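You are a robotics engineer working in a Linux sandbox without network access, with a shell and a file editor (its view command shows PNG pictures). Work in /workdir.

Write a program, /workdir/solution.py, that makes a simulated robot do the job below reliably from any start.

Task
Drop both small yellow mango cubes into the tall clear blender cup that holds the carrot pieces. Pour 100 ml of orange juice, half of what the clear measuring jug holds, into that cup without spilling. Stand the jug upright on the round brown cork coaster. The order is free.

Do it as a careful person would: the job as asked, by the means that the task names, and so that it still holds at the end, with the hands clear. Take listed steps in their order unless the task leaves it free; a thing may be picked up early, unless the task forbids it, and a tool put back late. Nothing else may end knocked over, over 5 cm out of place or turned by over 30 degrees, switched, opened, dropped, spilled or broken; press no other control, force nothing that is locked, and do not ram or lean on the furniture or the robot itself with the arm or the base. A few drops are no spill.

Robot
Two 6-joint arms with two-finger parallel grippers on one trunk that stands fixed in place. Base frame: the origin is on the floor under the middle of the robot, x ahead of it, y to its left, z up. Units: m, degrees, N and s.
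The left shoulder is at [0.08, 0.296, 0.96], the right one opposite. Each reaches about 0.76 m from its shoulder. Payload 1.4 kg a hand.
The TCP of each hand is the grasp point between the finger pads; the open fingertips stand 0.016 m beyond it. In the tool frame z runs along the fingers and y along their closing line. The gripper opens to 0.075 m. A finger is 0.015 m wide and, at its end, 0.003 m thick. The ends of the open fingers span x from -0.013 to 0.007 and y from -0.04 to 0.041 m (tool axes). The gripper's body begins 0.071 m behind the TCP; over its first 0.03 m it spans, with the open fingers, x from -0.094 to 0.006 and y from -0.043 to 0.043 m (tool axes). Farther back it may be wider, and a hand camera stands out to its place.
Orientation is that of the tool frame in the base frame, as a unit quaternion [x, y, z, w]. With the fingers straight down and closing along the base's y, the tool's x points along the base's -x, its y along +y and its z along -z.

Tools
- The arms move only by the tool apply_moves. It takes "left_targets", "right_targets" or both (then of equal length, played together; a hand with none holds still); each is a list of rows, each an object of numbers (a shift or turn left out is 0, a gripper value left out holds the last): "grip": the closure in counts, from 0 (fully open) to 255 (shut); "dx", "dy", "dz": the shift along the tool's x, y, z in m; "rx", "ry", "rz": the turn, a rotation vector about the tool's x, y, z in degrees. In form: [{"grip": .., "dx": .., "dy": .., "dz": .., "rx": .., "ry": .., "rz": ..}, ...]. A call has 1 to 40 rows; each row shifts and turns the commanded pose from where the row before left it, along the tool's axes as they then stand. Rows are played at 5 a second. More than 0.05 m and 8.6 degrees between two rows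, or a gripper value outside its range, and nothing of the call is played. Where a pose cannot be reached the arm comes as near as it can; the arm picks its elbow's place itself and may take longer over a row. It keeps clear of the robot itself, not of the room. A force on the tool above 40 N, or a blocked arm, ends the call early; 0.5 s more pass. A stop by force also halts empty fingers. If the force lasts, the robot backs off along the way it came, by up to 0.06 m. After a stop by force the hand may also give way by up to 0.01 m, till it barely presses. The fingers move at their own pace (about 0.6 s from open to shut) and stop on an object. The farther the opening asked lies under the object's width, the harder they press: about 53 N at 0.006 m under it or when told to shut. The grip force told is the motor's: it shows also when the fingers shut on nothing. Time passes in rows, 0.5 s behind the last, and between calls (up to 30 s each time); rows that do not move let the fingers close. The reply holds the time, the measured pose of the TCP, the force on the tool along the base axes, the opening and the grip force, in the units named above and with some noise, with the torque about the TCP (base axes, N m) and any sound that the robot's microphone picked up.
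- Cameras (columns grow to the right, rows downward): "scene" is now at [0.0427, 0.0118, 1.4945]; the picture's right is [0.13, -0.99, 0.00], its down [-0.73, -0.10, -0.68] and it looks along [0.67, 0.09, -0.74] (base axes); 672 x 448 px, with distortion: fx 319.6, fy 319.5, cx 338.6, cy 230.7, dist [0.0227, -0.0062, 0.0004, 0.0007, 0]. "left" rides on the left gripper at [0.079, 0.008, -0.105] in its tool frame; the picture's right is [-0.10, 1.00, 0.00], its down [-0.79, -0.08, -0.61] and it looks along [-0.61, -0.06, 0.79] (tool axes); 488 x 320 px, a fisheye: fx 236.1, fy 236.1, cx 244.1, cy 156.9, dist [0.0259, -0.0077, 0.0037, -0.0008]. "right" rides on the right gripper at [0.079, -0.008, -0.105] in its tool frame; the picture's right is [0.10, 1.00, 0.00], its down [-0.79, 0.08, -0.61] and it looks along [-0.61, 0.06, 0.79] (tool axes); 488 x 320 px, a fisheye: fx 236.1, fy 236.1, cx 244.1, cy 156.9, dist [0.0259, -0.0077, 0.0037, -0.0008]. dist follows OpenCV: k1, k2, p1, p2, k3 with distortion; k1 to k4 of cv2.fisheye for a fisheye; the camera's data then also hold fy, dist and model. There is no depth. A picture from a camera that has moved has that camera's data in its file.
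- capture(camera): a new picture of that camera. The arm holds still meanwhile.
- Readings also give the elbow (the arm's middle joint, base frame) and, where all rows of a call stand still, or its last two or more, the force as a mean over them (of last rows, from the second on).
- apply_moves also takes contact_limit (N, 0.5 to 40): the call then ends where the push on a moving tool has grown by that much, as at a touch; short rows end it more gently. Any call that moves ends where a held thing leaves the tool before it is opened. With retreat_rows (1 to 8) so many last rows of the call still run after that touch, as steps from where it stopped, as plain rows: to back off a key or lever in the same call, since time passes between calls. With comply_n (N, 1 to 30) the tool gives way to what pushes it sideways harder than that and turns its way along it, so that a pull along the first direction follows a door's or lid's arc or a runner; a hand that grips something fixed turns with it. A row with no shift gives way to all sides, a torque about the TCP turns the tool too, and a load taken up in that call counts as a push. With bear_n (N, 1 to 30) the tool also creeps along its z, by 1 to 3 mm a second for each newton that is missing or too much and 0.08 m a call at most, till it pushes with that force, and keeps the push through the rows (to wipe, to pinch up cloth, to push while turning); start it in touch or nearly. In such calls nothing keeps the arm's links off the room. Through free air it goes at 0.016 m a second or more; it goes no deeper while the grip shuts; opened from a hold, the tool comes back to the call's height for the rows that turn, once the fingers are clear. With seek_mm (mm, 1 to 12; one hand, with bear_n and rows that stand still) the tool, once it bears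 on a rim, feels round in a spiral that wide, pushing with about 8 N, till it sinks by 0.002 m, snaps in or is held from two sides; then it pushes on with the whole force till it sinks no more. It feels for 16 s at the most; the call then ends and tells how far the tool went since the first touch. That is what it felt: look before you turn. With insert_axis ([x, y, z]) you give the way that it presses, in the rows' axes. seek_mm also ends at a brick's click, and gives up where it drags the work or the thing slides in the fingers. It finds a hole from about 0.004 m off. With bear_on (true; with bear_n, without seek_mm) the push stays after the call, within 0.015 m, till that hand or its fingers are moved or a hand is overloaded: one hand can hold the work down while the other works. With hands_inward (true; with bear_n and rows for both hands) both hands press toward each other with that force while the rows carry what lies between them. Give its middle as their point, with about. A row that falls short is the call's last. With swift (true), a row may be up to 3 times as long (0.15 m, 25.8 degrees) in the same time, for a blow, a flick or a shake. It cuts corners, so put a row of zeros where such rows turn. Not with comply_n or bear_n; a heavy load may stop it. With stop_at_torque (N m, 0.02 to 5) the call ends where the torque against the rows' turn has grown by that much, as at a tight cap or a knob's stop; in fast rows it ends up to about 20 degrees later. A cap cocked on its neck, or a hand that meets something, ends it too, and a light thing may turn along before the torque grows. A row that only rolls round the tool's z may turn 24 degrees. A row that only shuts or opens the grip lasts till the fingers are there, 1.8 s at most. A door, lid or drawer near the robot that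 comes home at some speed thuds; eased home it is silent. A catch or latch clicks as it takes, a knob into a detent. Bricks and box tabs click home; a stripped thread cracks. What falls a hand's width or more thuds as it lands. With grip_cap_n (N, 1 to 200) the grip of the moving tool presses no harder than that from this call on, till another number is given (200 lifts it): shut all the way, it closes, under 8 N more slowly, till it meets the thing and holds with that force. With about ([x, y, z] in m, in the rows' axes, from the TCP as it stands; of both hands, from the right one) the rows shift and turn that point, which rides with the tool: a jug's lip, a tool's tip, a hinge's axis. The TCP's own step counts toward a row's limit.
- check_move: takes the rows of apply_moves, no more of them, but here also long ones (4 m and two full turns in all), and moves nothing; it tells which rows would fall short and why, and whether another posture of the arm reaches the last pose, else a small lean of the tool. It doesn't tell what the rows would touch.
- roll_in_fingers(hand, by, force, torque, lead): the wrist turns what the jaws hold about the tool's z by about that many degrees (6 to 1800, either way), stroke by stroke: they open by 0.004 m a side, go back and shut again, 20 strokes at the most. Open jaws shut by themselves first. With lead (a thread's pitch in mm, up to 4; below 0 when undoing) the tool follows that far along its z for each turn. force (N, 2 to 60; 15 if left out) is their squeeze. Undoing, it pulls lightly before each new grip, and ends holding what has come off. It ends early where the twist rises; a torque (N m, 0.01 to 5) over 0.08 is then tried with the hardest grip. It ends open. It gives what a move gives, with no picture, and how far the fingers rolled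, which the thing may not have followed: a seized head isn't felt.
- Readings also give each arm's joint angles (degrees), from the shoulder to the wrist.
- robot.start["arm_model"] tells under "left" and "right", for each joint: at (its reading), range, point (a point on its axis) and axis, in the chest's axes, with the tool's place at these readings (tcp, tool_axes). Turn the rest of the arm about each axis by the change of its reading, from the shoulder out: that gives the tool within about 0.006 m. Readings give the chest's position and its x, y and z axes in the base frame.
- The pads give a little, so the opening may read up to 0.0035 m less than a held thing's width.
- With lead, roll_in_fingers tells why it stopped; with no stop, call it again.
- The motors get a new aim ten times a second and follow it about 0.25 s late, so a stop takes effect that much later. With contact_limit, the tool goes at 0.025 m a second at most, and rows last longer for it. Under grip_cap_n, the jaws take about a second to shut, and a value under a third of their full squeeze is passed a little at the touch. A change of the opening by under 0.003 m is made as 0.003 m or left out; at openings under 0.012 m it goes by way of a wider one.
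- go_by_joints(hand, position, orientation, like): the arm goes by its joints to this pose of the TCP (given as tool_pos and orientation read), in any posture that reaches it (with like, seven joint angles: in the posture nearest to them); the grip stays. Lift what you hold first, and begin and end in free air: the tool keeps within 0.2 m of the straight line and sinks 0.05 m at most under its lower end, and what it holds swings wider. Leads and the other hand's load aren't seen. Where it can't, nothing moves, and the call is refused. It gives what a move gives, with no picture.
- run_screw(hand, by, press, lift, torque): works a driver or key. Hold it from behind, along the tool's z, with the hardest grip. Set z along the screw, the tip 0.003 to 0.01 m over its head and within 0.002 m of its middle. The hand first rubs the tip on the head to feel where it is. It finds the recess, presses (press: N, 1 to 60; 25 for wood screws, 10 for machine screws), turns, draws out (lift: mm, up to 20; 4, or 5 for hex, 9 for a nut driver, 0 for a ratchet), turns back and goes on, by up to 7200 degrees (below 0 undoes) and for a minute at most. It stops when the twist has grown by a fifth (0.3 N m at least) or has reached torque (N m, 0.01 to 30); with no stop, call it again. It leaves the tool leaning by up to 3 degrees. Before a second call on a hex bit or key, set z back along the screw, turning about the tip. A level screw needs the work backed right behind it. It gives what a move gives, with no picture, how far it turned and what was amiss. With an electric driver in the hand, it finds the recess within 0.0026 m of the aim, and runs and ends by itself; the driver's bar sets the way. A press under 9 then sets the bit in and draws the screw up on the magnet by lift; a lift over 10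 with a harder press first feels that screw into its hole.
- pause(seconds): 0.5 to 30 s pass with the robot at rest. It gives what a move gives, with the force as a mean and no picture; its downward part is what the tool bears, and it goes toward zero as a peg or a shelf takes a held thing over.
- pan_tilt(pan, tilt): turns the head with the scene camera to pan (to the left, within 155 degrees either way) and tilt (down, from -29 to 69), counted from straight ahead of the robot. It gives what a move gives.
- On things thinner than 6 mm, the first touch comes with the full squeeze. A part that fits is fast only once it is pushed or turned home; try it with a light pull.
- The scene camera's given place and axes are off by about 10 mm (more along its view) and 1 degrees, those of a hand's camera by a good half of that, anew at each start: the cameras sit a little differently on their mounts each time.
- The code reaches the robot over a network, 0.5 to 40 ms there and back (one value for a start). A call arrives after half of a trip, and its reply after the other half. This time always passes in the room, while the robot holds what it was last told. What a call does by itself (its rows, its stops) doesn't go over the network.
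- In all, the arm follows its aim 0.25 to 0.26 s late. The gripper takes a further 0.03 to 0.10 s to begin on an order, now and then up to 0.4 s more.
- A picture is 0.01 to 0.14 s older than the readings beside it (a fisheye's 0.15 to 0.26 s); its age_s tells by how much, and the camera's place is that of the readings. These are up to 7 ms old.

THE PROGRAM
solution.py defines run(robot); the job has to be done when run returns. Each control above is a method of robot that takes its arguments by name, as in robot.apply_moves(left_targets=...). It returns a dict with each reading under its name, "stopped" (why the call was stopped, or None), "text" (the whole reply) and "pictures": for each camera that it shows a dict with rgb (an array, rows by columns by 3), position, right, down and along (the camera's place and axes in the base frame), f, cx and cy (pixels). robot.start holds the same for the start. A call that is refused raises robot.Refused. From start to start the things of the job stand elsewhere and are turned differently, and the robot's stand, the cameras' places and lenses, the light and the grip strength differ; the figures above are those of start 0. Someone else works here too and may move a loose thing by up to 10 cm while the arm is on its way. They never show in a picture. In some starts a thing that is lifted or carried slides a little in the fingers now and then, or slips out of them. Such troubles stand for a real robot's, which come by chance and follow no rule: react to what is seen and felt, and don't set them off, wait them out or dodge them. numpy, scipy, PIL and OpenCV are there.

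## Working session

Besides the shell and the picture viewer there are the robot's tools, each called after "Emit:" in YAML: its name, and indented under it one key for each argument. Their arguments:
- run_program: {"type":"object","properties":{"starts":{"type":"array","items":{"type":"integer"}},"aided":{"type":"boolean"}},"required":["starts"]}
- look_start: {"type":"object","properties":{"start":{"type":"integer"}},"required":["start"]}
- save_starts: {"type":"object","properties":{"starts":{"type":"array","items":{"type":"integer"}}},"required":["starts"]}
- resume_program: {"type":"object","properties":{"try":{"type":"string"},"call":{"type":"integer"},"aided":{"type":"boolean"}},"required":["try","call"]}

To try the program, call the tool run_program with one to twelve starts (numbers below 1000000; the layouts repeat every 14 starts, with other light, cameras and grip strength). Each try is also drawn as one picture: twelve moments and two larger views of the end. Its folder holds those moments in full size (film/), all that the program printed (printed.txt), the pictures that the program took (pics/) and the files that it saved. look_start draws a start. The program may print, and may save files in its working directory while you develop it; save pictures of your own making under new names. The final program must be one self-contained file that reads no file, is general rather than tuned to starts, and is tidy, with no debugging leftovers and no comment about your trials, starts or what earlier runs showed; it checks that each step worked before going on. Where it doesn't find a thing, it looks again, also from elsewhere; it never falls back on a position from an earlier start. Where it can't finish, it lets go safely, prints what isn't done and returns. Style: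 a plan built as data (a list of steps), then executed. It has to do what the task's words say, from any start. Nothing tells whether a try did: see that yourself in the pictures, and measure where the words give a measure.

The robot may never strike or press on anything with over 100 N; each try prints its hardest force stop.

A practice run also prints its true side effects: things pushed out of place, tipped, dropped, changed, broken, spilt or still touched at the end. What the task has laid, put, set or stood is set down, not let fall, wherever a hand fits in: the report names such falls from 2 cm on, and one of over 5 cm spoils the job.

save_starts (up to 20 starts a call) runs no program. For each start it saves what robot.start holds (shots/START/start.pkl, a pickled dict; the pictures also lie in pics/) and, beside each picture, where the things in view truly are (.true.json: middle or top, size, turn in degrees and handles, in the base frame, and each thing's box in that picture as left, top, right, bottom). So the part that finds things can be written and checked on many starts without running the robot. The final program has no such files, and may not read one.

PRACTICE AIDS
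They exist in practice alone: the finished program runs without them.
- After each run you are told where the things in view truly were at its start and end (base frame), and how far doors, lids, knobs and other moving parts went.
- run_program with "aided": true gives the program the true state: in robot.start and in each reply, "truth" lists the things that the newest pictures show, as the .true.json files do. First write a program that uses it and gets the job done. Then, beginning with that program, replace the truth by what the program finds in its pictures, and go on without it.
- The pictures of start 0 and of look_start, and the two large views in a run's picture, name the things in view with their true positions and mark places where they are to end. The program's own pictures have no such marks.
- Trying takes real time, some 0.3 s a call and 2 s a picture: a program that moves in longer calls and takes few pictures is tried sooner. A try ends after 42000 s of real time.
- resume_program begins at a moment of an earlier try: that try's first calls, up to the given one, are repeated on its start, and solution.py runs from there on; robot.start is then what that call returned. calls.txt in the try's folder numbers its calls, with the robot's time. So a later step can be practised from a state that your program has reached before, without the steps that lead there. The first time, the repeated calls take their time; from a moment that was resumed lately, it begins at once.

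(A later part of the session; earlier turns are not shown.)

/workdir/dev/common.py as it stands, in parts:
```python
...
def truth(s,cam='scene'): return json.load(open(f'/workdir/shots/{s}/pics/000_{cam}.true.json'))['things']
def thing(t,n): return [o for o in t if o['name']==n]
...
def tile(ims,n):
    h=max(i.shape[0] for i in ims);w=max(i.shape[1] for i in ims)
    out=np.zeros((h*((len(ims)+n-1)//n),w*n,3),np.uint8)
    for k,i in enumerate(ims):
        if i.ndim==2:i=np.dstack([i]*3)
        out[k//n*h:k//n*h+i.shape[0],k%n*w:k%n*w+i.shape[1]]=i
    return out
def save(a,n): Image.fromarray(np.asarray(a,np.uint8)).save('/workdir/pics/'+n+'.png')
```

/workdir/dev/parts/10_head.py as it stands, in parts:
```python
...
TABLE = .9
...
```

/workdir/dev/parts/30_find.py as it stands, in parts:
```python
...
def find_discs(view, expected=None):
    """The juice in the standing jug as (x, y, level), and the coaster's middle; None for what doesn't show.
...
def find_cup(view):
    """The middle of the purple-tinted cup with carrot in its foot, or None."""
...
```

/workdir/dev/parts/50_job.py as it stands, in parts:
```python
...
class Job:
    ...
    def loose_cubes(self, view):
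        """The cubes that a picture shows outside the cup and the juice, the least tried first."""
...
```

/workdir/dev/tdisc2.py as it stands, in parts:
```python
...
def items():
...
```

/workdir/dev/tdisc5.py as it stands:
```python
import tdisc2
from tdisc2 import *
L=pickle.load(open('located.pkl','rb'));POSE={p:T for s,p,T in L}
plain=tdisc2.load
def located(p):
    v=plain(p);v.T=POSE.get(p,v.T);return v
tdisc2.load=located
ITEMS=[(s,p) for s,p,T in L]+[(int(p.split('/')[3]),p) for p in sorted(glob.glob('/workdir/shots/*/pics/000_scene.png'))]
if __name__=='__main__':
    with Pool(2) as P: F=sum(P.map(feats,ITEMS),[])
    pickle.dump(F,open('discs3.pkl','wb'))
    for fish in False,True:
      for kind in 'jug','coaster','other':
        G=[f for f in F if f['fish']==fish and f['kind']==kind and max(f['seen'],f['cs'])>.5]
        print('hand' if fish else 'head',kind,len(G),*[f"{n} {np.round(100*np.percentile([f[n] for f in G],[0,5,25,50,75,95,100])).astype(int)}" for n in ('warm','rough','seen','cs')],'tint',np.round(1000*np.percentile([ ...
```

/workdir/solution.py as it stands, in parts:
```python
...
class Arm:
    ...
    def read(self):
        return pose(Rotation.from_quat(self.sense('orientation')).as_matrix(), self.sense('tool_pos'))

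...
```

```bash
cd /workdir/dev; cat > tall.py <<'E'
from tdisc5 import *
from collections import Counter
def judge(item):
    s,p=item;v=located(p);k=s if os.path.exists(f'/workdir/shots/{s}') else s%14
    T=sum((truth(k,c) for c in ('scene','left','right')),[])
    tcup=np.array(thing(T,'blender cup')[0]['centre'][:2]);tc={tuple(o['centre'][:2]) for o in thing(T,'mango piece')}
    cup=find_cup(v);j=find_discs(v)[0];name='hand' if v.fisheye else p[-13:-4]
    out=[(name,'cup','none' if cup is None else 'ok' if norm(cup-tcup)<.045 else 'WRONG',s,cup)]
    if not v.fisheye and cup is not None and j is not None:
        job=Job.__new__(Job);job.__dict__.update(cup=cup,juice=j,foot=TABLE,dropped=0,slipped=False,tried=[])
        C=job.loose_cubes(v);good=[c for c in C if min(norm(c[:2]-t) for t in tc)<.045]
        out.append((name,'cubes',f'{len(good)} true {len(C)-len(good)} false',s,np.array(C)))
    return out
if __name__=='__main__':
    with Pool(2) as P: R=sum(P.map(judge,[i for i in ITEMS if i[1][-13:].strip('/')[:3] in ('000','013','005','011')]),[])
    for k,n in sorted(Counter(r[:3] for r in R).items()): print(*k,':',n)
    for r in [r for r in R if r[2] not in ('ok','2 true 0 false') and (r[0]!='hand' or r[2]=='WRONG')][:20]: print(r[:4],None if r[4] is None else np.round(r[4]*1000).tolist())
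E
OMP_NUM_THREADS=1 timeout 570 python tall.py
```

```text
000_scene cubes 0 true 2 false : 1
000_scene cubes 1 true 1 false : 1
000_scene cubes 2 true 0 false : 76
000_scene cup ok : 83
013_scene cubes 2 true 0 false : 43
013_scene cup ok : 43
hand cup none : 3
hand cup ok : 83
('000_scene', 'cubes', '0 true 2 false', 0) [[553.0, -268.0, 932.0], [584.0, -136.0, 932.0]]
('000_scene', 'cubes', '1 true 1 false', 13) [[685.0, -280.0, 932.0], [627.0, -248.0, 932.0]]
```

```bash
cd /workdir/dev; python lint.py; cat parts/*.py > ../solution.py; cp ../solution.py old/solution_final_c.py; python -c "import ast;ast.parse(open('/workdir/solution.py').read())"; md5sum ../solution.py; diff old/solution_final_b.py ../solution.py
```

```text
unused set() long []
ac8373e3186c4f544ee361487be62d46  ../solution.py
455,456c455,459
< def find_discs(view):
<     """The juice in the standing jug as (x, y, level), and the coaster's middle; None for what doesn't show."""
---
> def find_discs(view, expected=None):
>     """The juice in the standing jug as (x, y, level), and the coaster's middle; None for what doesn't show.
> 
>     Where the juice is expected less of its outline will do, as the coaster's rim may run into it.
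>     """
458,460c461
<     grey = np.log(view.rgb.mean(2) + 20)
<     rough = np.abs(blur(grey, .6) - blur(grey, 1.8))
<     juice = coaster = None
---
>     juices, coasters = [(.75 if view.fisheye else .58, None)], [(.7, None)]
462,468c463,468
<         inside, around = (view.pixels(np.r_[ring(r, .01), ring(r + .015, .01)] + p) for r in (.015, .085))
<         roughness = np.median(sample(rough, inside)) / (np.median(sample(rough, around)) + 1e-4)
<         if np.percentile(sample(view.warm, inside), 60) - roughness > .37:
<             x, seen = fit_juice([view], at(p, .025))
<             if juice is None and seen > .55 and .006 < x[2] < .07:
<                 juice = x
<         else:
---
>         x, seen = fit_juice([view], at(p, .025))
>         inside = view.pixels(np.r_[ring(.025, JUG_FLOOR), ring(.04, JUG_FLOOR)] + at(x, TABLE))
>         warmth, tint = np.percentile(sample(view.warm, inside), 80), np.median(sample(view.tint, inside))
>         if warmth > .63 and -.06 < tint < .025 and .006 < x[2] < .05:
>             juices.append((seen + .2 * (expected is not None and norm(x - expected) < .03), x))
>         elif .38 < warmth < .63 and -.04 < tint < -.005:
470,472c470,471
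<             if coaster is None and seen > .5 and np.median(sample(view.tint, inside)) < 0:
<                 coaster = x
<     return juice, coaster
---
>             coasters.append((seen, x))
>     return [max(fits, key=lambda fit: fit[0])[1] for fits in (juices, coasters)]
1046c1045
<         juice, juice_view = self.seek('the jug', lambda v: find_discs(v)[0], view)
---
>         juice, juice_view = self.seek('the jug', lambda v: find_discs(v, self.juice)[0], view)
```

Emit:
run_program:
  starts: [65,66,67,68,69,70,71]

```text
start 65: the program ran to its end; ended at 245 s after 148 calls; force stops 0; side effects: none; picture: runs/054_start65/film.png
truly, at the start (base frame, m): mango piece middle [0.623, -0.106, 0.933], turned -149.0 degrees; blender cup middle [0.53, -0.001, 0.995], turned -90.0 degrees; mango piece middle [0.63, -0.307, 0.932], turned 130.0 degrees; measuring jug middle [0.554, 0.173, 0.972], turned 39.0 degrees; coaster middle [0.407, -0.174, 0.903], turned -161.0 degrees; top island utensil unit drawer middle [0.552, 0.33, 0.78], slid to 0.0 (shut 0.0, open 0.475); carrot piece middle [0.521, 0.004, 0.938], turned -39.0 degrees; carrot piece middle [0.548, 0.01, 0.964], turned 22.0 degrees; carrot piece middle [0.523, -0.007, 0.961], turned -5.0 degrees; carrot piece middle [0.523, -0.014, 0.985], turned 64.0 degrees; carrot piece middle [0.522, -0.001, 0.915], turned 5.0 degrees; carrot piece middle [0.544, 0.003, 0.914], turned 5.0 degrees; carrot piece middle [0.542, -0.016, 0.941], turned 12.0 degrees; mango middle [0.729, 0.352, 0.926], turned -21.0 degrees
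truly, at the end (base frame, m): blender cup middle [0.53, -0.001, 0.995], turned -90.0 degrees; measuring jug middle [0.418, -0.179, 0.978], turned -8.0 degrees; coaster middle [0.407, -0.174, 0.903], turned -161.0 degrees
truly, parts that move: top island utensil unit drawer slides from 0 (shut) to 475 (open) mm: 0 at the start, 0 to 0 on the way, 0 at the end
Cubes dropped: 2. Juice poured, as seen in the jug: 105 ml.

start 66: the program ran to its end; ended at 292 s after 181 calls; force stops 0; side effects: none; picture: runs/054_start66/film.png
truly, at the start (base frame, m): mango piece middle [0.609, -0.257, 0.933], turned 88.0 degrees; blender cup middle [0.53, -0.001, 0.995], turned -90.0 degrees; mango piece middle [0.648, -0.314, 0.932], turned -28.0 degrees; measuring jug middle [0.463, 0.274, 0.972], turned -126.0 degrees; coaster middle [0.46, -0.232, 0.903], turned 105.0 degrees; top island utensil unit drawer middle [0.552, 0.33, 0.78], slid to 0.0 (shut 0.0, open 0.475); mango middle [0.729, 0.352, 0.926], turned -21.0 degrees
truly, at the end (base frame, m): blender cup middle [0.53, -0.001, 0.995], turned -90.0 degrees; measuring jug middle [0.464, -0.218, 0.978], turned 80.0 degrees; coaster middle [0.46, -0.232, 0.903], turned 105.0 degrees
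truly, parts that move: top island utensil unit drawer slides from 0 (shut) to 475 (open) mm: 0 at the start, 0 to 0 on the way, 0 at the end; peeler swivel turns from -30 (shut) to 30 (open) degrees: 18.7 at the start, 18.7 to 18.7 on the way, 18.7 at the end
Cubes dropped: 2. Juice poured, as seen in the jug: 103 ml.

start 67: the program ran to its end; ended at 237 s after 149 calls; force stops 0; side effects: none; picture: runs/054_start67/film.png
truly, at the start (base frame, m): mango piece middle [0.594, -0.187, 0.933], turned 10.0 degrees; blender cup middle [0.53, -0.001, 0.995], turned -90.0 degrees; mango piece middle [0.657, -0.282, 0.932], turned -167.0 degrees; measuring jug middle [0.418, 0.196, 0.972], turned 142.0 degrees; coaster middle [0.499, -0.257, 0.903], turned 80.0 degrees; top island utensil unit drawer middle [0.552, 0.33, 0.78], slid to 0.0 (shut 0.0, open 0.475); carrot piece middle [0.521, 0.004, 0.938], turned -39.0 degrees; carrot piece middle [0.548, 0.01, 0.964], turned 22.0 degrees; carrot piece middle [0.523, -0.007, 0.961], turned -5.0 degrees; carrot piece middle [0.523, -0.014, 0.985], turned 64.0 degrees; carrot piece middle [0.522, -0.001, 0.915], turned 5.0 degrees; carrot piece middle [0.544, 0.003, 0.914], turned 5.0 degrees; carrot piece middle [0.542, -0.016, 0.941], turned 12.0 degrees; mango middle [0.729, 0.352, 0.926], turned -21.0 degrees
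truly, at the end (base frame, m): blender cup middle [0.53, -0.001, 0.995], turned -90.0 degrees; measuring jug middle [0.506, -0.243, 0.978], turned 70.0 degrees; coaster middle [0.499, -0.257, 0.903], turned 80.0 degrees
truly, parts that move: top island utensil unit drawer slides from 0 (shut) to 475 (open) mm: 0 at the start, 0 to 0 on the way, 0 at the end
Cubes dropped: 2. Juice poured, as seen in the jug: 96 ml.

start 68: the program ran to its end; ended at 466 s after 287 calls; force stops 0; side effects: none; picture: runs/054_start68/film.png
truly, at the start (base frame, m): mango piece middle [0.644, -0.175, 0.933], turned 59.0 degrees; blender cup middle [0.58, 0.049, 0.995], turned -90.0 degrees; mango piece middle [0.717, -0.244, 0.932], turned 142.0 degrees; measuring jug middle [0.618, 0.231, 0.972], turned 108.0 degrees; coaster middle [0.428, 0.021, 0.903], turned 15.0 degrees; top island utensil unit drawer middle [0.602, 0.38, 0.78], slid to 0.0 (shut 0.0, open 0.475); carrot piece middle [0.571, 0.054, 0.938], turned -39.0 degrees; carrot piece middle [0.572, 0.049, 0.915], turned 5.0 degrees; carrot piece middle [0.573, 0.043, 0.961], turned -5.0 degrees; carrot piece middle [0.594, 0.053, 0.914], turned 5.0 degrees; carrot piece middle [0.598, 0.06, 0.964], turned 22.0 degrees; right island crockery cupboard door middle [0.404, -0.319, 0.511], turned to 0.0 degrees (shut 0.0, open 108.0); carrot piece middle [0.573, 0.036, 0.985], turned 64.0 degrees; carrot piece middle [0.592, 0.034, 0.941], turned 12.0 degrees; second island utensil unit drawer middle [0.602, 0.38, 0.636], slid to 0.0 (shut 0.0, open 0.475)
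truly, at the end (base frame, m): blender cup middle [0.58, 0.049, 0.995], turned -90.0 degrees; measuring jug middle [0.432, 0.003, 0.978], turned -93.0 degrees; coaster middle [0.428, 0.021, 0.903], turned 15.0 degrees
truly, parts that move: top island utensil unit drawer slides from 0 (shut) to 475 (open) mm: 0 at the start, 0 to 0 on the way, 0 at the end; right island crockery cupboard door turns from 0 (shut) to 108 (open) degrees: 0 at the start, 0 to 0 on the way, 0 at the end; second island utensil unit drawer slides from 0 (shut) to 475 (open) mm: 0 at the start, 0 to 0 on the way, 0 at the end
Trying to pour 100 ml of juice into the blender cup: stopped in row 9 (left hand): the held thing left the tool; the commanded pose is now the measured one.
Trying to pour 100 ml of juice into the blender cup: stopped in row 6 (left hand): the held thing left the tool; the commanded pose is now the measured one.
Trying to pour 100 ml of juice into the blender cup: stopped in row 5 (left hand): the held thing left the tool; the commanded pose is now the measured one.
Trying to pour 100 ml of juice into the blender cup: stopped in row 7 (left hand): the held thing left the tool; the commanded pose is now the measured one.
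Cubes dropped: 2. Juice poured, as seen in the jug: 106 ml.

start 69: the program ran to its end; ended at 344 s after 216 calls; force stops 0; side effects: none; picture: runs/054_start69/film.png
truly, at the start (base frame, m): mango piece middle [0.673, -0.261, 0.933], turned -83.0 degrees; blender cup middle [0.58, -0.001, 0.995], turned -90.0 degrees; mango piece middle [0.734, -0.292, 0.932], turned 176.0 degrees; measuring jug middle [0.562, 0.225, 0.972], turned 79.0 degrees; coaster middle [0.521, -0.199, 0.903], turned -78.0 degrees; top island utensil unit drawer middle [0.602, 0.33, 0.78], slid to 0.0 (shut 0.0, open 0.475); second island utensil unit drawer middle [0.602, 0.33, 0.636], slid to 0.0 (shut 0.0, open 0.475); right island crockery cupboard door middle [0.404, -0.369, 0.511], turned to 0.0 degrees (shut 0.0, open 108.0); carrot piece middle [0.571, 0.004, 0.938], turned -39.0 degrees; carrot piece middle [0.572, -0.001, 0.915], turned 5.0 degrees; carrot piece middle [0.573, -0.007, 0.961], turned -5.0 degrees; carrot piece middle [0.573, -0.014, 0.985], turned 64.0 degrees; carrot piece middle [0.592, -0.016, 0.941], turned 12.0 degrees; carrot piece middle [0.594, 0.003, 0.914], turned 5.0 degrees; carrot piece middle [0.598, 0.01, 0.964], turned 22.0 degrees
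truly, at the end (base frame, m): blender cup middle [0.58, -0.001, 0.995], turned -90.0 degrees; measuring jug middle [0.525, -0.185, 0.978], turned 81.0 degrees; coaster middle [0.521, -0.199, 0.903], turned -78.0 degrees
truly, parts that move: top island utensil unit drawer slides from 0 (shut) to 475 (open) mm: 0 at the start, 0 to 0 on the way, 0 at the end; second island utensil unit drawer slides from 0 (shut) to 475 (open) mm: 0 at the start, 0 to 0 on the way, 0 at the end; right island crockery cupboard door turns from 0 (shut) to 108 (open) degrees: 0 at the start, 0 to 0 on the way, 0 at the end
Trying to pour 100 ml of juice into the blender cup: stopped in row 7 (left hand): the held thing left the tool; the commanded pose is now the measured one.
Cubes dropped: 2. Juice poured, as seen in the jug: 96 ml.

start 70: the program ran to its end; ended at 288 s after 180 calls; force stops 0; side effects: none; picture: runs/054_start70/film.png
truly, at the start (base frame, m): mango piece middle [0.627, -0.159, 0.933], turned 178.0 degrees; blender cup middle [0.53, -0.001, 0.995], turned -90.0 degrees; mango piece middle [0.593, -0.296, 0.932], turned 89.0 degrees; measuring jug middle [0.436, 0.229, 0.972], turned 75.0 degrees; coaster middle [0.411, -0.034, 0.903], turned 107.0 degrees; carrot piece middle [0.521, 0.004, 0.938], turned -39.0 degrees; carrot piece middle [0.523, -0.007, 0.961], turned -5.0 degrees; carrot piece middle [0.523, -0.014, 0.985], turned 64.0 degrees; carrot piece middle [0.548, 0.01, 0.964], turned 22.0 degrees; carrot piece middle [0.522, -0.001, 0.915], turned 5.0 degrees; carrot piece middle [0.544, 0.003, 0.914], turned 5.0 degrees; top island utensil unit drawer middle [0.552, 0.33, 0.78], slid to 0.0 (shut 0.0, open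 0.475); carrot piece middle [0.542, -0.016, 0.941], turned 12.0 degrees
truly, at the end (base frame, m): blender cup middle [0.53, -0.001, 0.995], turned -90.0 degrees; measuring jug middle [0.411, -0.02, 0.978], turned 94.0 degrees; coaster middle [0.411, -0.034, 0.903], turned 107.0 degrees
truly, parts that move: top island utensil unit drawer slides from 0 (shut) to 475 (open) mm: 0 at the start, 0 to 0 on the way, 0 at the end; second island utensil unit drawer slides from 0 (shut) to 475 (open) mm: 0 at the start, 0 to 0 on the way, 0 at the end
Cubes dropped: 2. Juice poured, as seen in the jug: 104 ml.

start 71: the program ran to its end; ended at 236 s after 146 calls; force stops 0; side effects: none; picture: runs/054_start71/film.png
truly, at the start (base frame, m): mango piece middle [0.606, -0.175, 0.933], turned 140.0 degrees; blender cup middle [0.53, -0.051, 0.995], turned -90.0 degrees; mango piece middle [0.655, -0.339, 0.932], turned 11.0 degrees; measuring jug middle [0.523, 0.139, 0.972], turned -130.0 degrees; coaster middle [0.412, -0.193, 0.903], turned 45.0 degrees; top island utensil unit drawer middle [0.552, 0.28, 0.78], slid to 0.0 (shut 0.0, open 0.475); carrot piece middle [0.521, -0.046, 0.938], turned -39.0 degrees; carrot piece middle [0.548, -0.04, 0.964], turned 22.0 degrees; carrot piece middle [0.523, -0.057, 0.961], turned -5.0 degrees; carrot piece middle [0.523, -0.064, 0.985], turned 64.0 degrees; carrot piece middle [0.522, -0.051, 0.915], turned 5.0 degrees; mango middle [0.729, 0.302, 0.926], turned -21.0 degrees; carrot piece middle [0.542, -0.066, 0.941], turned 12.0 degrees
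truly, at the end (base frame, m): blender cup middle [0.53, -0.051, 0.995], turned -90.0 degrees; measuring jug middle [0.399, -0.208, 0.978], turned -126.0 degrees; coaster middle [0.412, -0.193, 0.903], turned 45.0 degrees
truly, parts that move: top island utensil unit drawer slides from 0 (shut) to 475 (open) mm: 0 at the start, 0 to 0 on the way, 0 at the end; peeler swivel turns from -30 (shut) to 30 (open) degrees: 18.7 at the start, 18.7 to 18.7 on the way, 18.7 at the end
Cubes dropped: 2. Juice poured, as seen in the jug: 100 ml.
```

View /workdir/runs/054_start68/film.png

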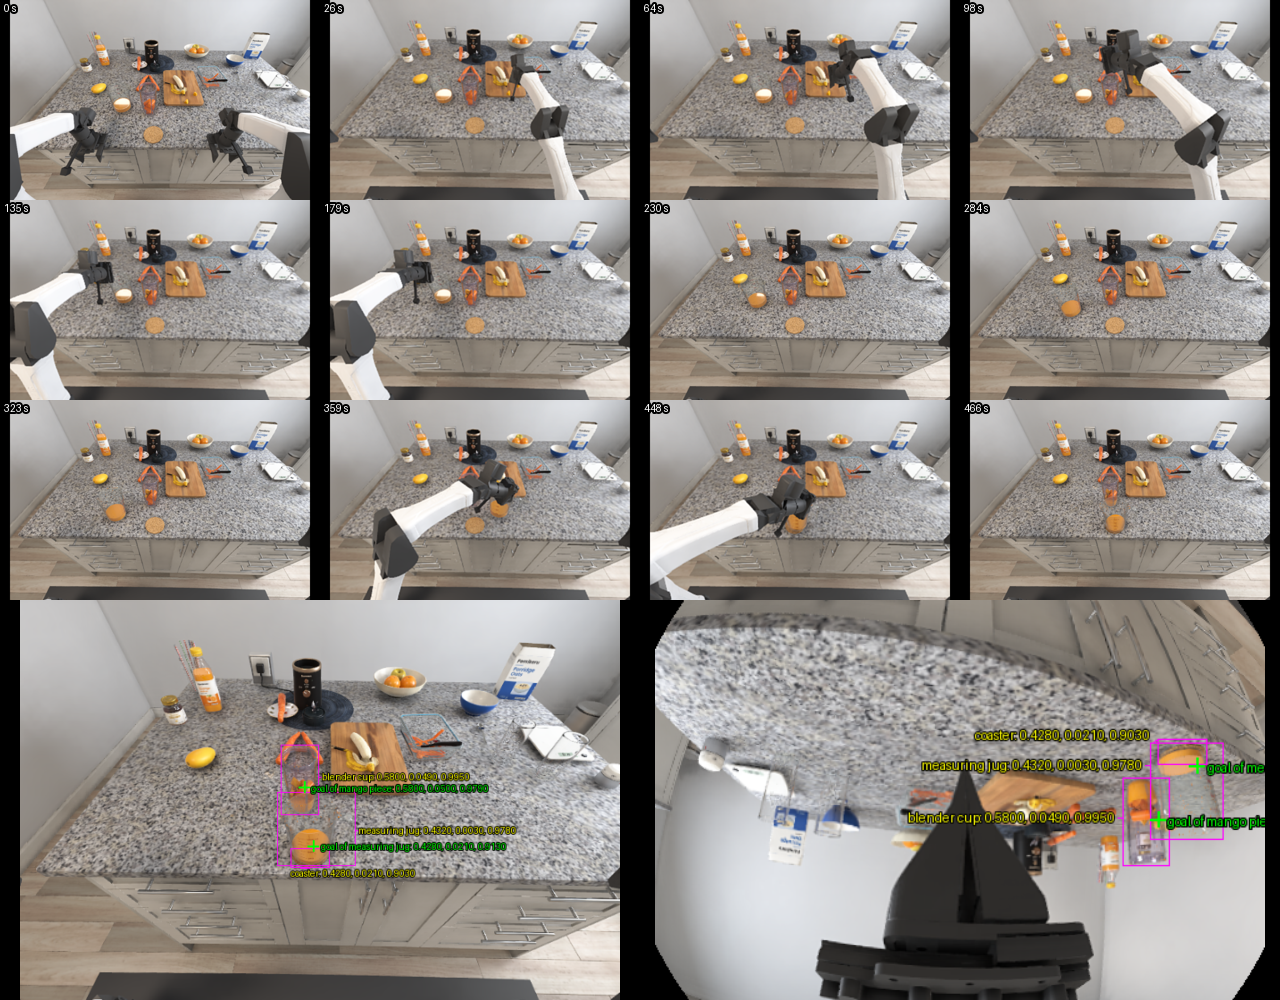

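```bash
cd /workdir/runs; ls 054_start68/pics/*.png | sed 's/.*\///;s/.png//' | tr '\n' ' '; echo; awk '{printf "%s:%s%s ",$1,$2,substr($4,1,1); if(NF>4) print $0}' 054_start68/calls.txt | cut -c1-3000; echo; ls 054_start69/pics/*.png | sed 's/.*\///;s/.png//' | tr '\n' ' '; echo; grep -l "held thing left" */printed.txt | tr '\n' ' '
```

```text
000_left 000_right 000_scene 001_left 003_left 006_left 007_right 009_right 012_right 014_scene 015_scene 019_right 024_right 041_right 042_scene 050_scene 053_right 058_right 076_right 077_scene 085_scene 086_scene 087_scene 091_left 093_left 098_left 099_scene 100_right 104_left 116_scene 117_scene 120_left 123_left 127_left 128_scene 129_right 134_left 142_left 146_scene 147_scene 149_left 151_left 157_left 158_scene 159_right 162_left 170_left 173_scene 174_scene 176_left 178_left 183_left 184_scene 185_right 189_left 193_left 196_left 199_left 202_left 210_scene 211_scene 214_left 216_left 222_left 223_scene 224_right 227_left 232_left 236_scene 237_scene 239_left 241_left 245_left 246_scene 247_right 251_left 255_left 262_left 263_right 272_left 273_right 279_left 280_right 282_right 287_right 289_right 291_right 293_right 295_right 298_right 300_right 302_left 303_right 305_right 310_scene 311_left 314_left 322_scene 
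1:0.1c 2:3.1a 3:3.1c 4:5.2a 5:5.2c 6:5.4c 7:8.2a 8:8.2c 9:10.2a 10:10.2c 11:11.4p 12:11.5c 13:14.3c 14:16.8a 15:21.2a 16:21.2c 17:23.7a 18:25.3a 19:26.5a 20:26.5c 21:28.3a 22:29.5a 23:30.6a 24:31.7a 25:33.7a 26:35.0a 27:36.4a 28:37.7a 29:39.2a 30:40.8a 31:42.7a 32:45.9a 33:47.7a 34:47.7c 35:48.1c 36:49.8a 37:51.2a 38:52.3a 39:53.7a 40:59.1a 41:59.1c 42:64.4a 43:64.4c 44:67.4a 45:68.9a 46:70.0a 47:70.0c 48:71.9a 49:73.0a 50:74.2a 51:75.3a 52:77.3a 53:78.4a 54:79.9a 55:81.3a 56:82.4a 57:83.9a 58:85.5a 59:87.4a 60:90.2a 61:92.0a 62:92.0c 63:92.5c 64:94.3a 65:95.5a 66:96.6a 67:97.9a 68:103.4a 69:103.4c 70:104.5c 71:105.6c 72:111.0a 73:114.8a 74:114.9c 75:118.4a 76:118.4c 77:123.2a 78:125.5a 79:126.9a 80:126.9c 81:127.8c 82:127.9c 83:129.6a 84:130.8a 85:132.3a 86:132.3c 87:134.1a 88:135.2a 89:136.4a 90:137.5a 91:139.8a 92:142.5a 93:143.7a 94:145.6a 95:149.6a 96:149.6c 97:150.8c 98:153.7a 99:157.5a 100:157.5c 101:160.9a 102:160.9c 103:165.4a 104:167.4a 105:168.7a 106:168.8c 107:169.7c 108:169.8c 109:171.5a 110:172.7a 111:173.8a 112:175.3a 113:175.4c 114:177.0a 115:178.2a 116:179.3a 117:180.4a 118:182.8a 119:185.1a 120:185.1c 121:187.9a 122:191.8a 123:191.8c 124:192.8c 125:196.5a 126:196.5c 127:199.8a 128:199.8c 129:204.1a 130:206.3a 131:207.6a 132:208.8a 133:208.8c 134:209.5c 135:209.6c 136:211.3a 137:212.9a 138:212.9c 139:214.4a 140:215.6a 141:216.7a 142:217.8a 143:220.3a 144:222.7a 145:222.7c 146:225.5a 147:229.1a 148:229.1c 149:230.1c 150:233.8a 151:233.8c 152:237.1a 153:237.1c 154:240.8a 155:244.4a 156:245.7a 157:245.7c 158:246.6c 159:246.7c 160:248.4a 161:249.9a 162:251.1a 163:251.1c 164:252.7a 165:255.2a 166:257.4a 167:257.4c 168:263.7a 169:263.8c 170:265.9a 171:267.1a 172:267.1c 173:269.3a 174:270.4a 175:270.4c 176:272.3a 177:273.6a 178:275.2a 179:276.3a 180:278.4a 181:282.4a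 182:282.5c 183:283.6c 184:286.4a 185:289.6a 186:289.6c 187:293.1a 188:293.1c 189:297.7a 190:300.9a 191:302.2a 192:303.3a 193:303.4c 194:304.3c 195:304.4c 196:306.1a 197:307.6a 198:307.6c 199:309.2a 200:310.4a 201:312.7a 202:314.6a 203:314.6c 204:318.8a 205:322.6a 206:322.6c 207:323.6c 208:327.0a 209:327.0c 210:330.3a 211:330.3c 212:334.4a 213:337.8a 214:339.1a 215:339.1c 216:340.0c 217:340.1c 218:341.8a 219:343.0a 220:344.5a 221:344.5c 222:346.1a 223:348.6a 224:350.6a 225:350.6c 226:359.3a 227:360.9a 228:364.3a 229:367.8a 230:369.1a 231:369.1c 232:370.0c 233:372.2a 234:373.6a 235:374.9a 236:376.2a 237:377.6a 238:378.9a 239:380.2a 240:380.2c 241:380.9c 242:383.1a 243:384.5a 244:385.9a 245:387.2a 246:389.1a 247:389.1c 248:389.8c 249:393.6a 250:393.6c 251:397.0a 252:399.7a 253:404.0a 254:404.1c 255:408.1a 256:408.1c 257:411.9a 258:412.0c 259:416.0a 260:416.0c 261:419.6a 262:419.6c 263:423.2a 264:423.2c 265:426.7a 266:426.7c 267:429.9a 268:430.0c 269:430.7c 270:434.4a 271:434.4c 272:440.5a 273:443.9a 274:447.7a 275:447.7c 276:447.8c 277:450.1a 278:451.2a 279:451.2c 280:453.2a 281:454.3a 282:455.6a 283:457.4a 284:459.3a 285:461.3a 286:465.9a 287:466.0c 

000_left 000_right 000_scene 001_left 003_left 005_left 006_right 009_right 011_right 014_scene 015_scene 019_right 023_right 040_right 041_scene 049_scene 052_right 056_right 069_right 070_scene 079_scene 080_scene 081_scene 085_left 088_left 094_left 095_scene 096_right 103_left 111_left 115_scene 116_scene 118_left 120_left 126_left 127_scene 128_right 131_left 139_left 141_left 145_left 148_left 151_left 159_scene 160_scene 163_left 165_left 171_right 172_scene 173_left 179_right 185_right 190_right 191_left 200_right 201_left 207_right 208_left 210_left 215_left 217_left 219_left 221_left 224_right 225_left 227_left 232_scene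 233_right 238_right 249_scene 
011_start13/printed.txt 011_start5/printed.txt 014_start30/printed.txt 015_start5/printed.txt 024_start13/printed.txt 025_start26/printed.txt 025_start33/printed.txt 029_start38/printed.txt 029_start43/printed.txt 030_start46/printed.txt 054_start68/printed.txt 054_start69/printed.txt 
```

```bash
cd /workdir/dev; cat > t68.py <<'E'
from lab import *
from PIL import Image
ims=[]
for r,n,tag in [(68,104,'before grip, lost'),(68,142,'lost next'),(68,170,'lost next'),(68,193,'held'),(68,232,'lost next'),(68,255,'held'),(69,111,'lost next'),(69,139,'held'),(69,141,'held')]:
    im=np.ascontiguousarray(np.array(Image.open(f'/workdir/runs/054_start{r}/pics/{n}_left.png').convert('RGB'))[::-1,::-1])
    cv2.putText(im,f'{r} {n} {tag}',(3,14),0,.55,(0,255,0));ims.append(im)
save(tile(ims,3),'z')
E
python t68.py; cd ../runs; grep "held thing left" 02[4-9]*/printed.txt 030*/printed.txt | cut -c1-150
```

```text
024_start13/printed.txt:Trying to pour 100 ml of juice into the blender cup: stopped in row 7 (left hand): the held thing left the tool; the commanded
025_start26/printed.txt:Trying to pour 100 ml of juice into the blender cup: stopped in row 10 (left hand): the held thing left the tool; the commande
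025_start26/printed.txt:Trying to pour 100 ml of juice into the blender cup: stopped in row 12 (left hand): the held thing left the tool; the commande
025_start33/printed.txt:Trying to drop both mango cubes into the blender cup: stopped in row 9 (right hand): the held thing left the tool; the command
029_start38/printed.txt:Trying to pour 100 ml of juice into the blender cup: stopped in row 8 (right hand): the held thing left the tool; the commande
029_start43/printed.txt:Trying to drop both mango cubes into the blender cup: stopped in row 7 (right hand): the held thing left the tool; the command
030_start46/printed.txt:Trying to drop both mango cubes into the blender cup: stopped in row 6 (right hand): the held thing left the tool; the command
```

View /workdir/pics/z.png

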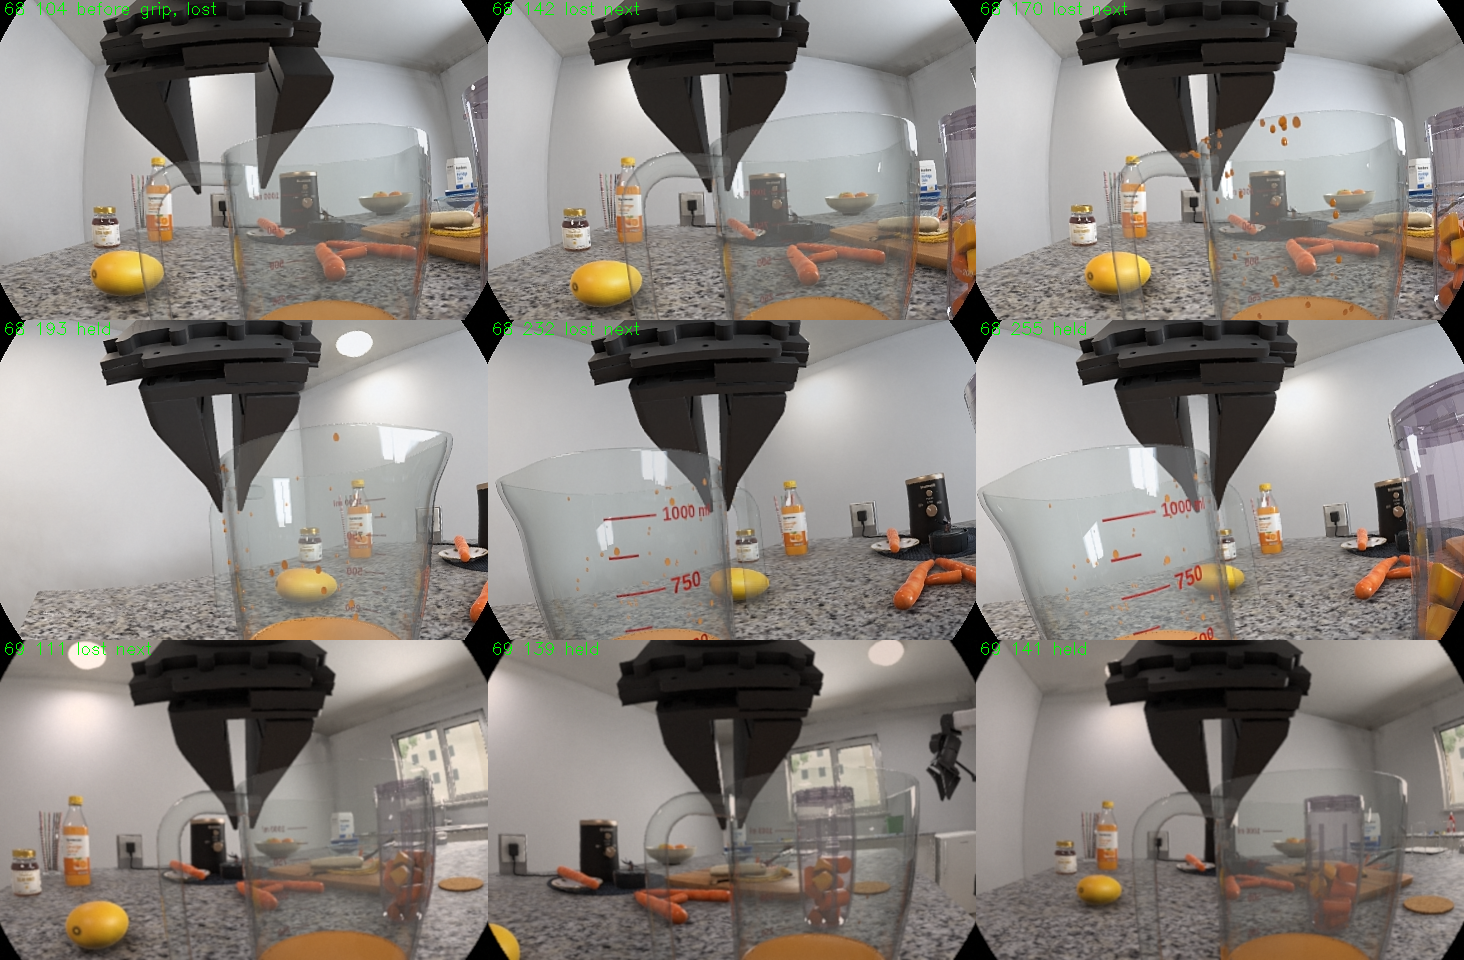

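```bash
cd /workdir; ls dev/*.md dev/*.txt *.md 2>/dev/null; for n in $(ls runs | cut -c1-3 | sort -u); do d=$(ls -d runs/${n}_* | head -1); echo "$n [$(ls -d runs/${n}_* | sed 's/.*start//' | tr '\n' ' ')] $(grep -B1 "did not get the jug" $d/solution.py | head -1 | sed 's/ *if not//' | cut -c1-60) | $(grep -A3 'def rim_grasp' $d/solution.py | grep return | cut -c12-130) | lost: $(cat runs/${n}_*/printed.txt | grep -c 'pour.*held thing left')"; done | cut -c1-260 | sed -n '1,60p'; ls dev | tr '\n' ' ' | cut -c1-1800
```

```text
002 [10 2 ]  |  | lost: 0
003 [2 ]  |  | lost: 0
004 [2 ]  |  | lost: 0
005 [2 ]             arm.follow([above], .01) | pose(spin(toward(azimuth + 90), 2.2) @ aim(azimuth - 82 * side, 30), .0575 * toward(azimuth) + .133 * UP) | lost: 0
006 [0 13 3 7 ]             arm.follow([above], .01) | pose(spin(toward(azimuth + 90), 2.2) @ aim(azimuth - 82 * side, 30), .0575 * toward(azimuth) + .133 * UP) | lost: 0
007 [1 11 9 ]             arm.follow([above], .01) | pose(spin(toward(azimuth + 90), 2.2) @ aim(azimuth - 82 * side, 30), .0575 * toward(azimuth) + .133 * UP) | lost: 0
008 [0 10 2 ]  .002 < arm.grip(0) < .012: | pose(spin(toward(azimuth + 90), 2.2) @ aim(azimuth - 82 * side, 30), .0575 * toward(azimuth) + .133 * UP) | lost: 0
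009 [1 4 6 9 ]  .002 < arm.grip(0, 40) < .012: | pose(spin(toward(azimuth + 90), 2.2) @ aim(azimuth - 82 * side, 30), .0575 * toward(azimuth) + .133 * UP) | lost: 0
010 [3 5 7 8 9 ]  .002 < arm.grip(0, 40) < .012: | pose(spin(toward(azimuth + 90), 2.2) @ aim(azimuth - 82 * side, 30), .0575 * toward(azimuth) + .133 * UP) | lost: 0
011 [11 12 13 17 21 5 ]  .002 < arm.grip(0, 40) < .012: | pose(spin(toward(azimuth + 90), 2.2) @ aim(azimuth - 82 * side, 30), .0575 * toward(azimuth) + .133 * UP) | lost: 1
012 [13 ]  .002 < arm.grip(0, 40) < .012: | pose(spin(toward(azimuth + 90), 2.2) @ aim(azimuth - 82 * side, 30), .0575 * toward(azimuth) + .133 * UP) | lost: 0
013 [13 ]  .002 < arm.grip(0, 40) < .012: | pose(spin(toward(azimuth + 90), 2.2) @ aim(azimuth - 82 * side, 30), .0575 * toward(azimuth) + .133 * UP) | lost: 0
014 [20 22 23 24 28 29 30 32 ]  .002 < arm.grip(0, 40) < .012: | pose(spin(toward(azimuth + 90), 2.2) @ aim(azimuth - 82 * side, 30), .0575 * toward(azimuth) + .133 * UP) | lost: 1
015 [5 ]  |  | lost: 0
016 [5 ]  |  | lost: 0
017 [5 ]  |  | lost: 0
018 [5 ]  |  | lost: 0
019 [5 ]  |  | lost: 0
020 [5 ]  |  | lost: 0
021 [23 ]  |  | lost: 0
022 [23 ]  |  | lost: 0
023 [22 ]  |  | lost: 0
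024 [13 22 23 32 ]  .002 < arm.grip(0, 25) < .012: | pose(spin(toward(azimuth + 90), 2.2) @ aim(azimuth - 82 * side, 30), .0575 * toward(azimuth) + .133 * UP) | lost: 1
025 [25 26 27 31 33 34 35 36 ]  .002 < arm.grip(0, 25) < .012: | pose(spin(toward(azimuth + 90), 2.2) @ aim(azimuth - 82 * side, 30), .0575 * toward(azimuth) + .133 * UP) | lost: 2
026 [35 ]  |  | lost: 0
027 [36 ]  |  | lost: 0
028 [36 ]  |  | lost: 0
029 [37 38 42 43 44 ]  .002 < arm.grip(0, 25) < .012: | pose(spin(toward(azimuth + 90), 2.2) @ aim(azimuth - 82 * side, 30), .0575 * toward(azimuth) + .133 * UP) | lost: 1
030 [39 40 41 45 46 47 48 49 50 ]  .002 < arm.grip(0, 25) < .012: | pose(spin(toward(azimuth + 90), 2.2) @ aim(azimuth - 82 * side, 30), .0575 * toward(azimuth) + .133 * UP) | lost: 0
031 [40 ]  |  | lost: 0
032 [40 ]  |  | lost: 0
033 [40 ]  |  | lost: 0
034 [40 ]  |  | lost: 0
035 [40 ]  |  | lost: 0
036 [40 ]  |  | lost: 0
037 [40 ]  |  | lost: 0
038 [40 ]  |  | lost: 0
039 [40 ]  |  | lost: 0
040 [40 ]  |  | lost: 0
041 [40 ]  |  | lost: 0
042 [40 43 46 ]  .002 < arm.grip(0, 25) < .012: | pose(spin(toward(azimuth + 90), 2.2) @ aim(azimuth - 82 * side, 30), .0575 * toward(azimuth) + .133 * UP) | lost: 0
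043 [40 43 46 48 ]  .002 < arm.grip(0, 25) < .012: | pose(spin(toward(azimuth + 90), 2.2) @ aim(azimuth - 82 * side, 30), .0575 * toward(azimuth) + .133 * UP) | lost: 0
044 [40 43 46 48 ]  .002 < arm.grip(0, 25) < .012: | pose(spin(toward(azimuth + 90), 2.2) @ aim(azimuth - 82 * side, 30), .0575 * toward(azimuth) + .133 * UP) | lost: 0
045 [40 43 46 48 ]  .002 < arm.grip(0, 25) < .012: | pose(spin(toward(azimuth + 90), 2.2) @ aim(azimuth - 82 * side, 30), .0575 * toward(azimuth) + .133 * UP) | lost: 0
046 [37 38 39 41 44 49 ]  .002 < arm.grip(0, 25) < .012: | pose(spin(toward(azimuth + 90), 2.2) @ aim(azimuth - 82 * side, 30), .0575 * toward(azimuth) + .133 * UP) | lost: 0
048 [51 52 53 54 55 56 57 ]  .002 < arm.grip(0, 25) < .012: | pose(spin(toward(azimuth + 90), 2.2) @ aim(azimuth - 82 * side, 30), .0575 * toward(azimuth) + .133 * UP) | lost: 0
049 [58 59 60 61 62 63 64 ]  .002 < arm.grip(0, 25) < .012: | pose(spin(toward(azimuth + 90), 2.2) @ aim(azimuth - 82 * side, 30), .0575 * toward(azimuth) + .133 * UP) | lost: 0
054 [65 66 67 68 69 70 71 ]  .002 < arm.grip(0, 25) < .012: | pose(spin(toward(azimuth + 90), 2.2) @ aim(azimuth - 82 * side, 30), .0575 * toward(azimuth) + .133 * UP) | lost: 5
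base.py beside.py carrystats.py common.py cupalarm.png cupcal.py cuplev.py cuplev2.py discs.pkl discs2.pkl discs3.pkl discs4.pkl dump.py e1.py e2.py e3.py e4.py e5.py ed.py ends.py gf.py gripstats.py gripstats2.py gripstatsA.py gripstatsE.py griptest.py griptest2.py griptest3.py gs.py hooks.py inspect.pkl kin.py lab.py lint.py lips.py located.pkl mk5.py nocubes.py old one.py onlycubes.py p1.py p2.py p3.py p4.py p5.py parts resume.py s49_cube.png s62.png shape.py short.sh slide.py t.py t0.py t1.py t10.py t11.py t12.py t13.py t2.py t20.py t21.pkl t21.py t3.py t4.py t49.py t5.py t57.py t57b.py t6.py t60.py t62.py t62b.py t68.py t7.py t8.py t9.py tall.py tcup.py tcup2.py tdisc.py tdisc10.py tdisc2.py tdisc3.py tdisc4.py tdisc5.py tdisc6.py tdisc7.py tdisc8.py tdisc9.py v2.pkl v62.pkl verify.py vis.py 
```

```bash
cd /workdir/dev; for f in gf.py e4.py e5.py resume.py; do echo "## $f"; cat $f | cut -c1-220; done; for r in 019 020 021 022 023; do echo "## $r"; cut -c1-170 ../runs/${r}_*/printed.txt | head -22; done
```

```text
## gf.py
from lab import *
for run in sys.argv[1:]:
  for side in ('left','right'):
    last=None;out=[]
    for c in calls(run):
        if side+'_opening' in c and .001<c[side+'_opening']<.012:
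            x=(c[side+'_opening'],c[side+'_finger_force'])
            if last is None or abs(x[0]-last[0])>.00025 or abs(x[1]-last[1])>3: out.append(f"#{c['n']} t{c['clock']} {x[0]*1e3:.1f}mm {x[1]}N"); last=x
        elif side+'_opening' in c: last=None
    print(run,side,'; '.join(out))
## e4.py
@dev
def run(robot):
    job = Job(robot); job.calibrate()
    for i in range(5):
        if job.dropped == 2: break
        try: job.drop_cube()
        except Trouble as e: say('TROUBLE', e); print(e)
    job.survey()
## e5.py
@dev
def run(robot):
    job = Job(robot); job.calibrate(); S = job.survey(); cubes = job.loose_cubes(S)[:2]; eye = S.T[:3, 3]
    cg = Job.cube_grasp; turn = [0]; last = [0]
    def cg2(self, block, arms, aligned=True):
        r = cg(self, pose(spin(UP, turn[0]) @ block[:3, :3], block[:3, 3]), arms[1:], aligned); last[0] = r[1]; return r
    Job.cube_grasp = cg2
    def true(p): return min(things(SPY.last, 'mango piece'), key=lambda o: norm(p - o['centre']))
    offs = [c - true(c)['centre'] for c in cubes]
    for c, off in zip(cubes, offs):
        for turn[0] in 90, 0, 70, 25, 110, 90:
            try:
                o = true(c) if things(SPY.last, 'mango piece') else None
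                try: job.pick_cube(c, eye); ok = 'ok'
                except Trouble as e: ok = str(e)
                arm = job.arms[1]; g = [k for k in CALLS if k['kw'].get('grip_cap_n') == 3][-1]; b = CALLS[g['n'] - 2]
                o, p = (min(things(k, 'mango piece'), key=lambda o: norm(c - o['centre'])) for k in (b, g))
                say('RES', ok, 'off ridge %.0f' % ((bearing(last[0][:3, 2]) - o['yaw'] + 45) % 180 - 45), 'pitch %.0f' % np.degrees(np.arcsin(-last[0][2, 2])), 'w', g['right_opening'], arm.sense('opening'), 'F', g['right
                if ok == 'ok': arm.settle(shifted(last[0], .002 * UP), .003)
                arm.grip(.056); arm.follow([arm.stand_off(last[0], .01, .05)])
                c = true(c)['centre'] + off
            except Trouble as e: say('RES TROUBLE', e)
## resume.py

_run = run
def run(robot):
    r = robot.apply_moves(left_targets=[{'grip': 0}] * 6, right_targets=[{'grip': 0}] * 6)
    pics = {s: robot.capture(camera=s)['pictures'][s] for s in ('left', 'right')}
    robot.start = {'arm_model': {'left': {'at': [0.15, 7.87, 0.0, 118.2, 53.51, 90.37, -0.19], 'range': [[-148.0, 173.0], [-88.0, 118.0], [0.0, 0.0], [2.0, 175.0], [-88.0, 88.0], [2.0, 178.0], [-118.0, 118.0]], 'point': 
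    _run(robot)
## 019
123.7 0.0078 36.1  ([69.0, -48.0, 46.0], 21.0, 0)
126.2 0.0076 34.5  ([72.0, -46.0, 47.0], 22.0, 2)
130.3 0.0076 34.6  ([63.0, -49.0, 46.0], -19.0, 0)
133.0 0.0076 34.7  ([73.0, -44.0, 48.0], 22.0, 3)
135.7 0.0076 35.1  ([63.0, -49.0, 47.0], -19.0, 0)
138.4 0.0076 34.6  ([72.0, -44.0, 48.0], 22.0, 3)
141.2 0.0076 34.8  ([62.0, -49.0, 46.0], -19.0, 0)
143.9 0.0076 35.0  ([72.0, -44.0, 48.0], 22.0, 2)
146.6 0.0076 35.1  ([63.0, -49.0, 46.0], -19.0, 0)
149.4 0.0065 29.8  ([70.0, -45.0, 56.0], 25.0, 4)
152.1 0.0065 29.5  ([60.0, -50.0, 55.0], -16.0, 4)
154.8 0.0065 29.5  ([69.0, -45.0, 56.0], 25.0, 4)
157.5 0.0065 30.0  ([60.0, -49.0, 55.0], -16.0, 4)
160.3 0.0065 30.3  ([70.0, -45.0, 56.0], 25.0, 4)
163.0 0.0065 29.2  ([60.0, -50.0, 55.0], -16.0, 4)
165.7 0.0065 29.9  ([69.0, -45.0, 56.0], 25.0, 4)
168.4 0.0065 30.1  ([60.0, -50.0, 55.0], -16.0, 5)
171.2 0.0065 29.0  ([70.0, -45.0, 56.0], 25.0, 4)
Traceback (most recent call last):
## 020
soft 123.7 0.0078 36.1 
firm 124.8 0.0078 35.7 
open 125.9 0.0308 0.0 
soft 128.4 0.0078 37.8 
firm 129.6 0.0078 37.6 
open 130.7 0.0308 0.0 
soft 133.0 0.0081 4.4 
firm 134.2 0.0076 37.5 
open 135.3 0.0305 0.0 
soft 137.6 0.0078 26.1 
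firm 138.7 0.0078 26.3 
open 139.9 0.0308 0.0 
pos238 141.2 0.0078 41.7 
open 142.3 0.0308 0.0 
pos240 143.7 0.0078 40.9 
open 144.8 0.0308 0.1 
pos242 146.4 0.0078 30.0 
open 147.5 0.0308 0.1 
Traceback (most recent call last):
## 021
steps3 5.7/3.2/19 1.9/2.4/20 6.5/2.5/19 3.6/2.6/19 6.6/2.5/19 3.9/2.3/19 6.7/2.5/19 3.6/2.4/18 5.3/2.5/18 6.3/2.6/18 3.5/2.3/19 2.2/2.6/18 1.5/2.9/0 32.0/3.0/0 0.0/3.0/0 
shut1 0.0/3.1/0 0.0/3.0/0 32.3/2.9/0 0.2/2.9/0 32.0/3.1/0 0.1/3.1/0 32.7/3.1/0 0.1/2.9/0 0.0/2.9/0 0.0/2.9/0 0.0/2.9/0 0.0/2.9/0 32.7/3.0/0 0.0/2.9/0 30.9/3.0/0 0.1/2.9/0
shut2 32.3/3.2/0 31.9/2.9/0 0.0/3.0/0 0.0/2.9/0 0.1/3.0/0 31.5/2.9/0 0.1/2.9/0 31.9/2.9/0 32.4/2.9/0 0.0/3.1/0 0.0/2.9/0 32.4/3.2/0 30.7/2.9/0 32.7/3.0/0 0.0/2.9/0 0.1/3.
Traceback (most recent call last):
  File "solution.py", line 13, in run
    raise SystemError('test only')
SystemError: test only
## 022
Traceback (most recent call last):
  File "solution.py", line 21, in run
    go([d, Z]); go([{'grip': 130}, Z], grip_cap_n=200); go([{k: -2 * v for k, v in d.items()}, Z, d])
                                                        ~~^^^^^^^^^^^^^^^^^^^^^^^^^^^^^^^^^^^^^^^^^^^
  File "solution.py", line 9, in go
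    r = robot.apply_moves(right_targets=rows, **k); R.append(r)
Refused: row 1 steps farther than a row can; nothing moved
## 023
shut2 3/2.5/22 4/1.7/21 7/2.5/20 6/1.9/20 1/1.7/22 2/1.8/22 2/1.5/22 2/1.5/22 2/1.7/22 2/1.7/22 2/1.8/22 1/1.5/22 2/1.7/22 2/1.5/22 2/1.5/22 1/1.7/22 2/1.7/22 2/1.7/22 2/
shut1 2/1.7/22 1/1.7/22 2/1.7/22 2/1.8/22 2/1.5/22 3/1.7/21 2/1.7/22 1/1.7/22 1/1.8/22 2/1.5/22 1/1.5/22 1/1.7/22 1/1.7/22 1/1.7/22 3/1.7/21 2/1.7/22 1/1.6/22 1/1.7/22 1/
steps3 3/2.4/22 4/2.3/21 8/2.3/20 7/2.3/20 7/2.3/20 7/2.3/20 7/2.6/20 7/2.3/20 7/2.5/20 7/2.3/20 7/2.3/20 7/2.4/20 7/2.2/20 7/2.1/20 6/2.4/21 7/2.3/20 7/2.3/20 7/2.3/20 7
Traceback (most recent call last):
  File "solution.py", line 14, in run
    raise SystemError('test only')
SystemError: test only
```

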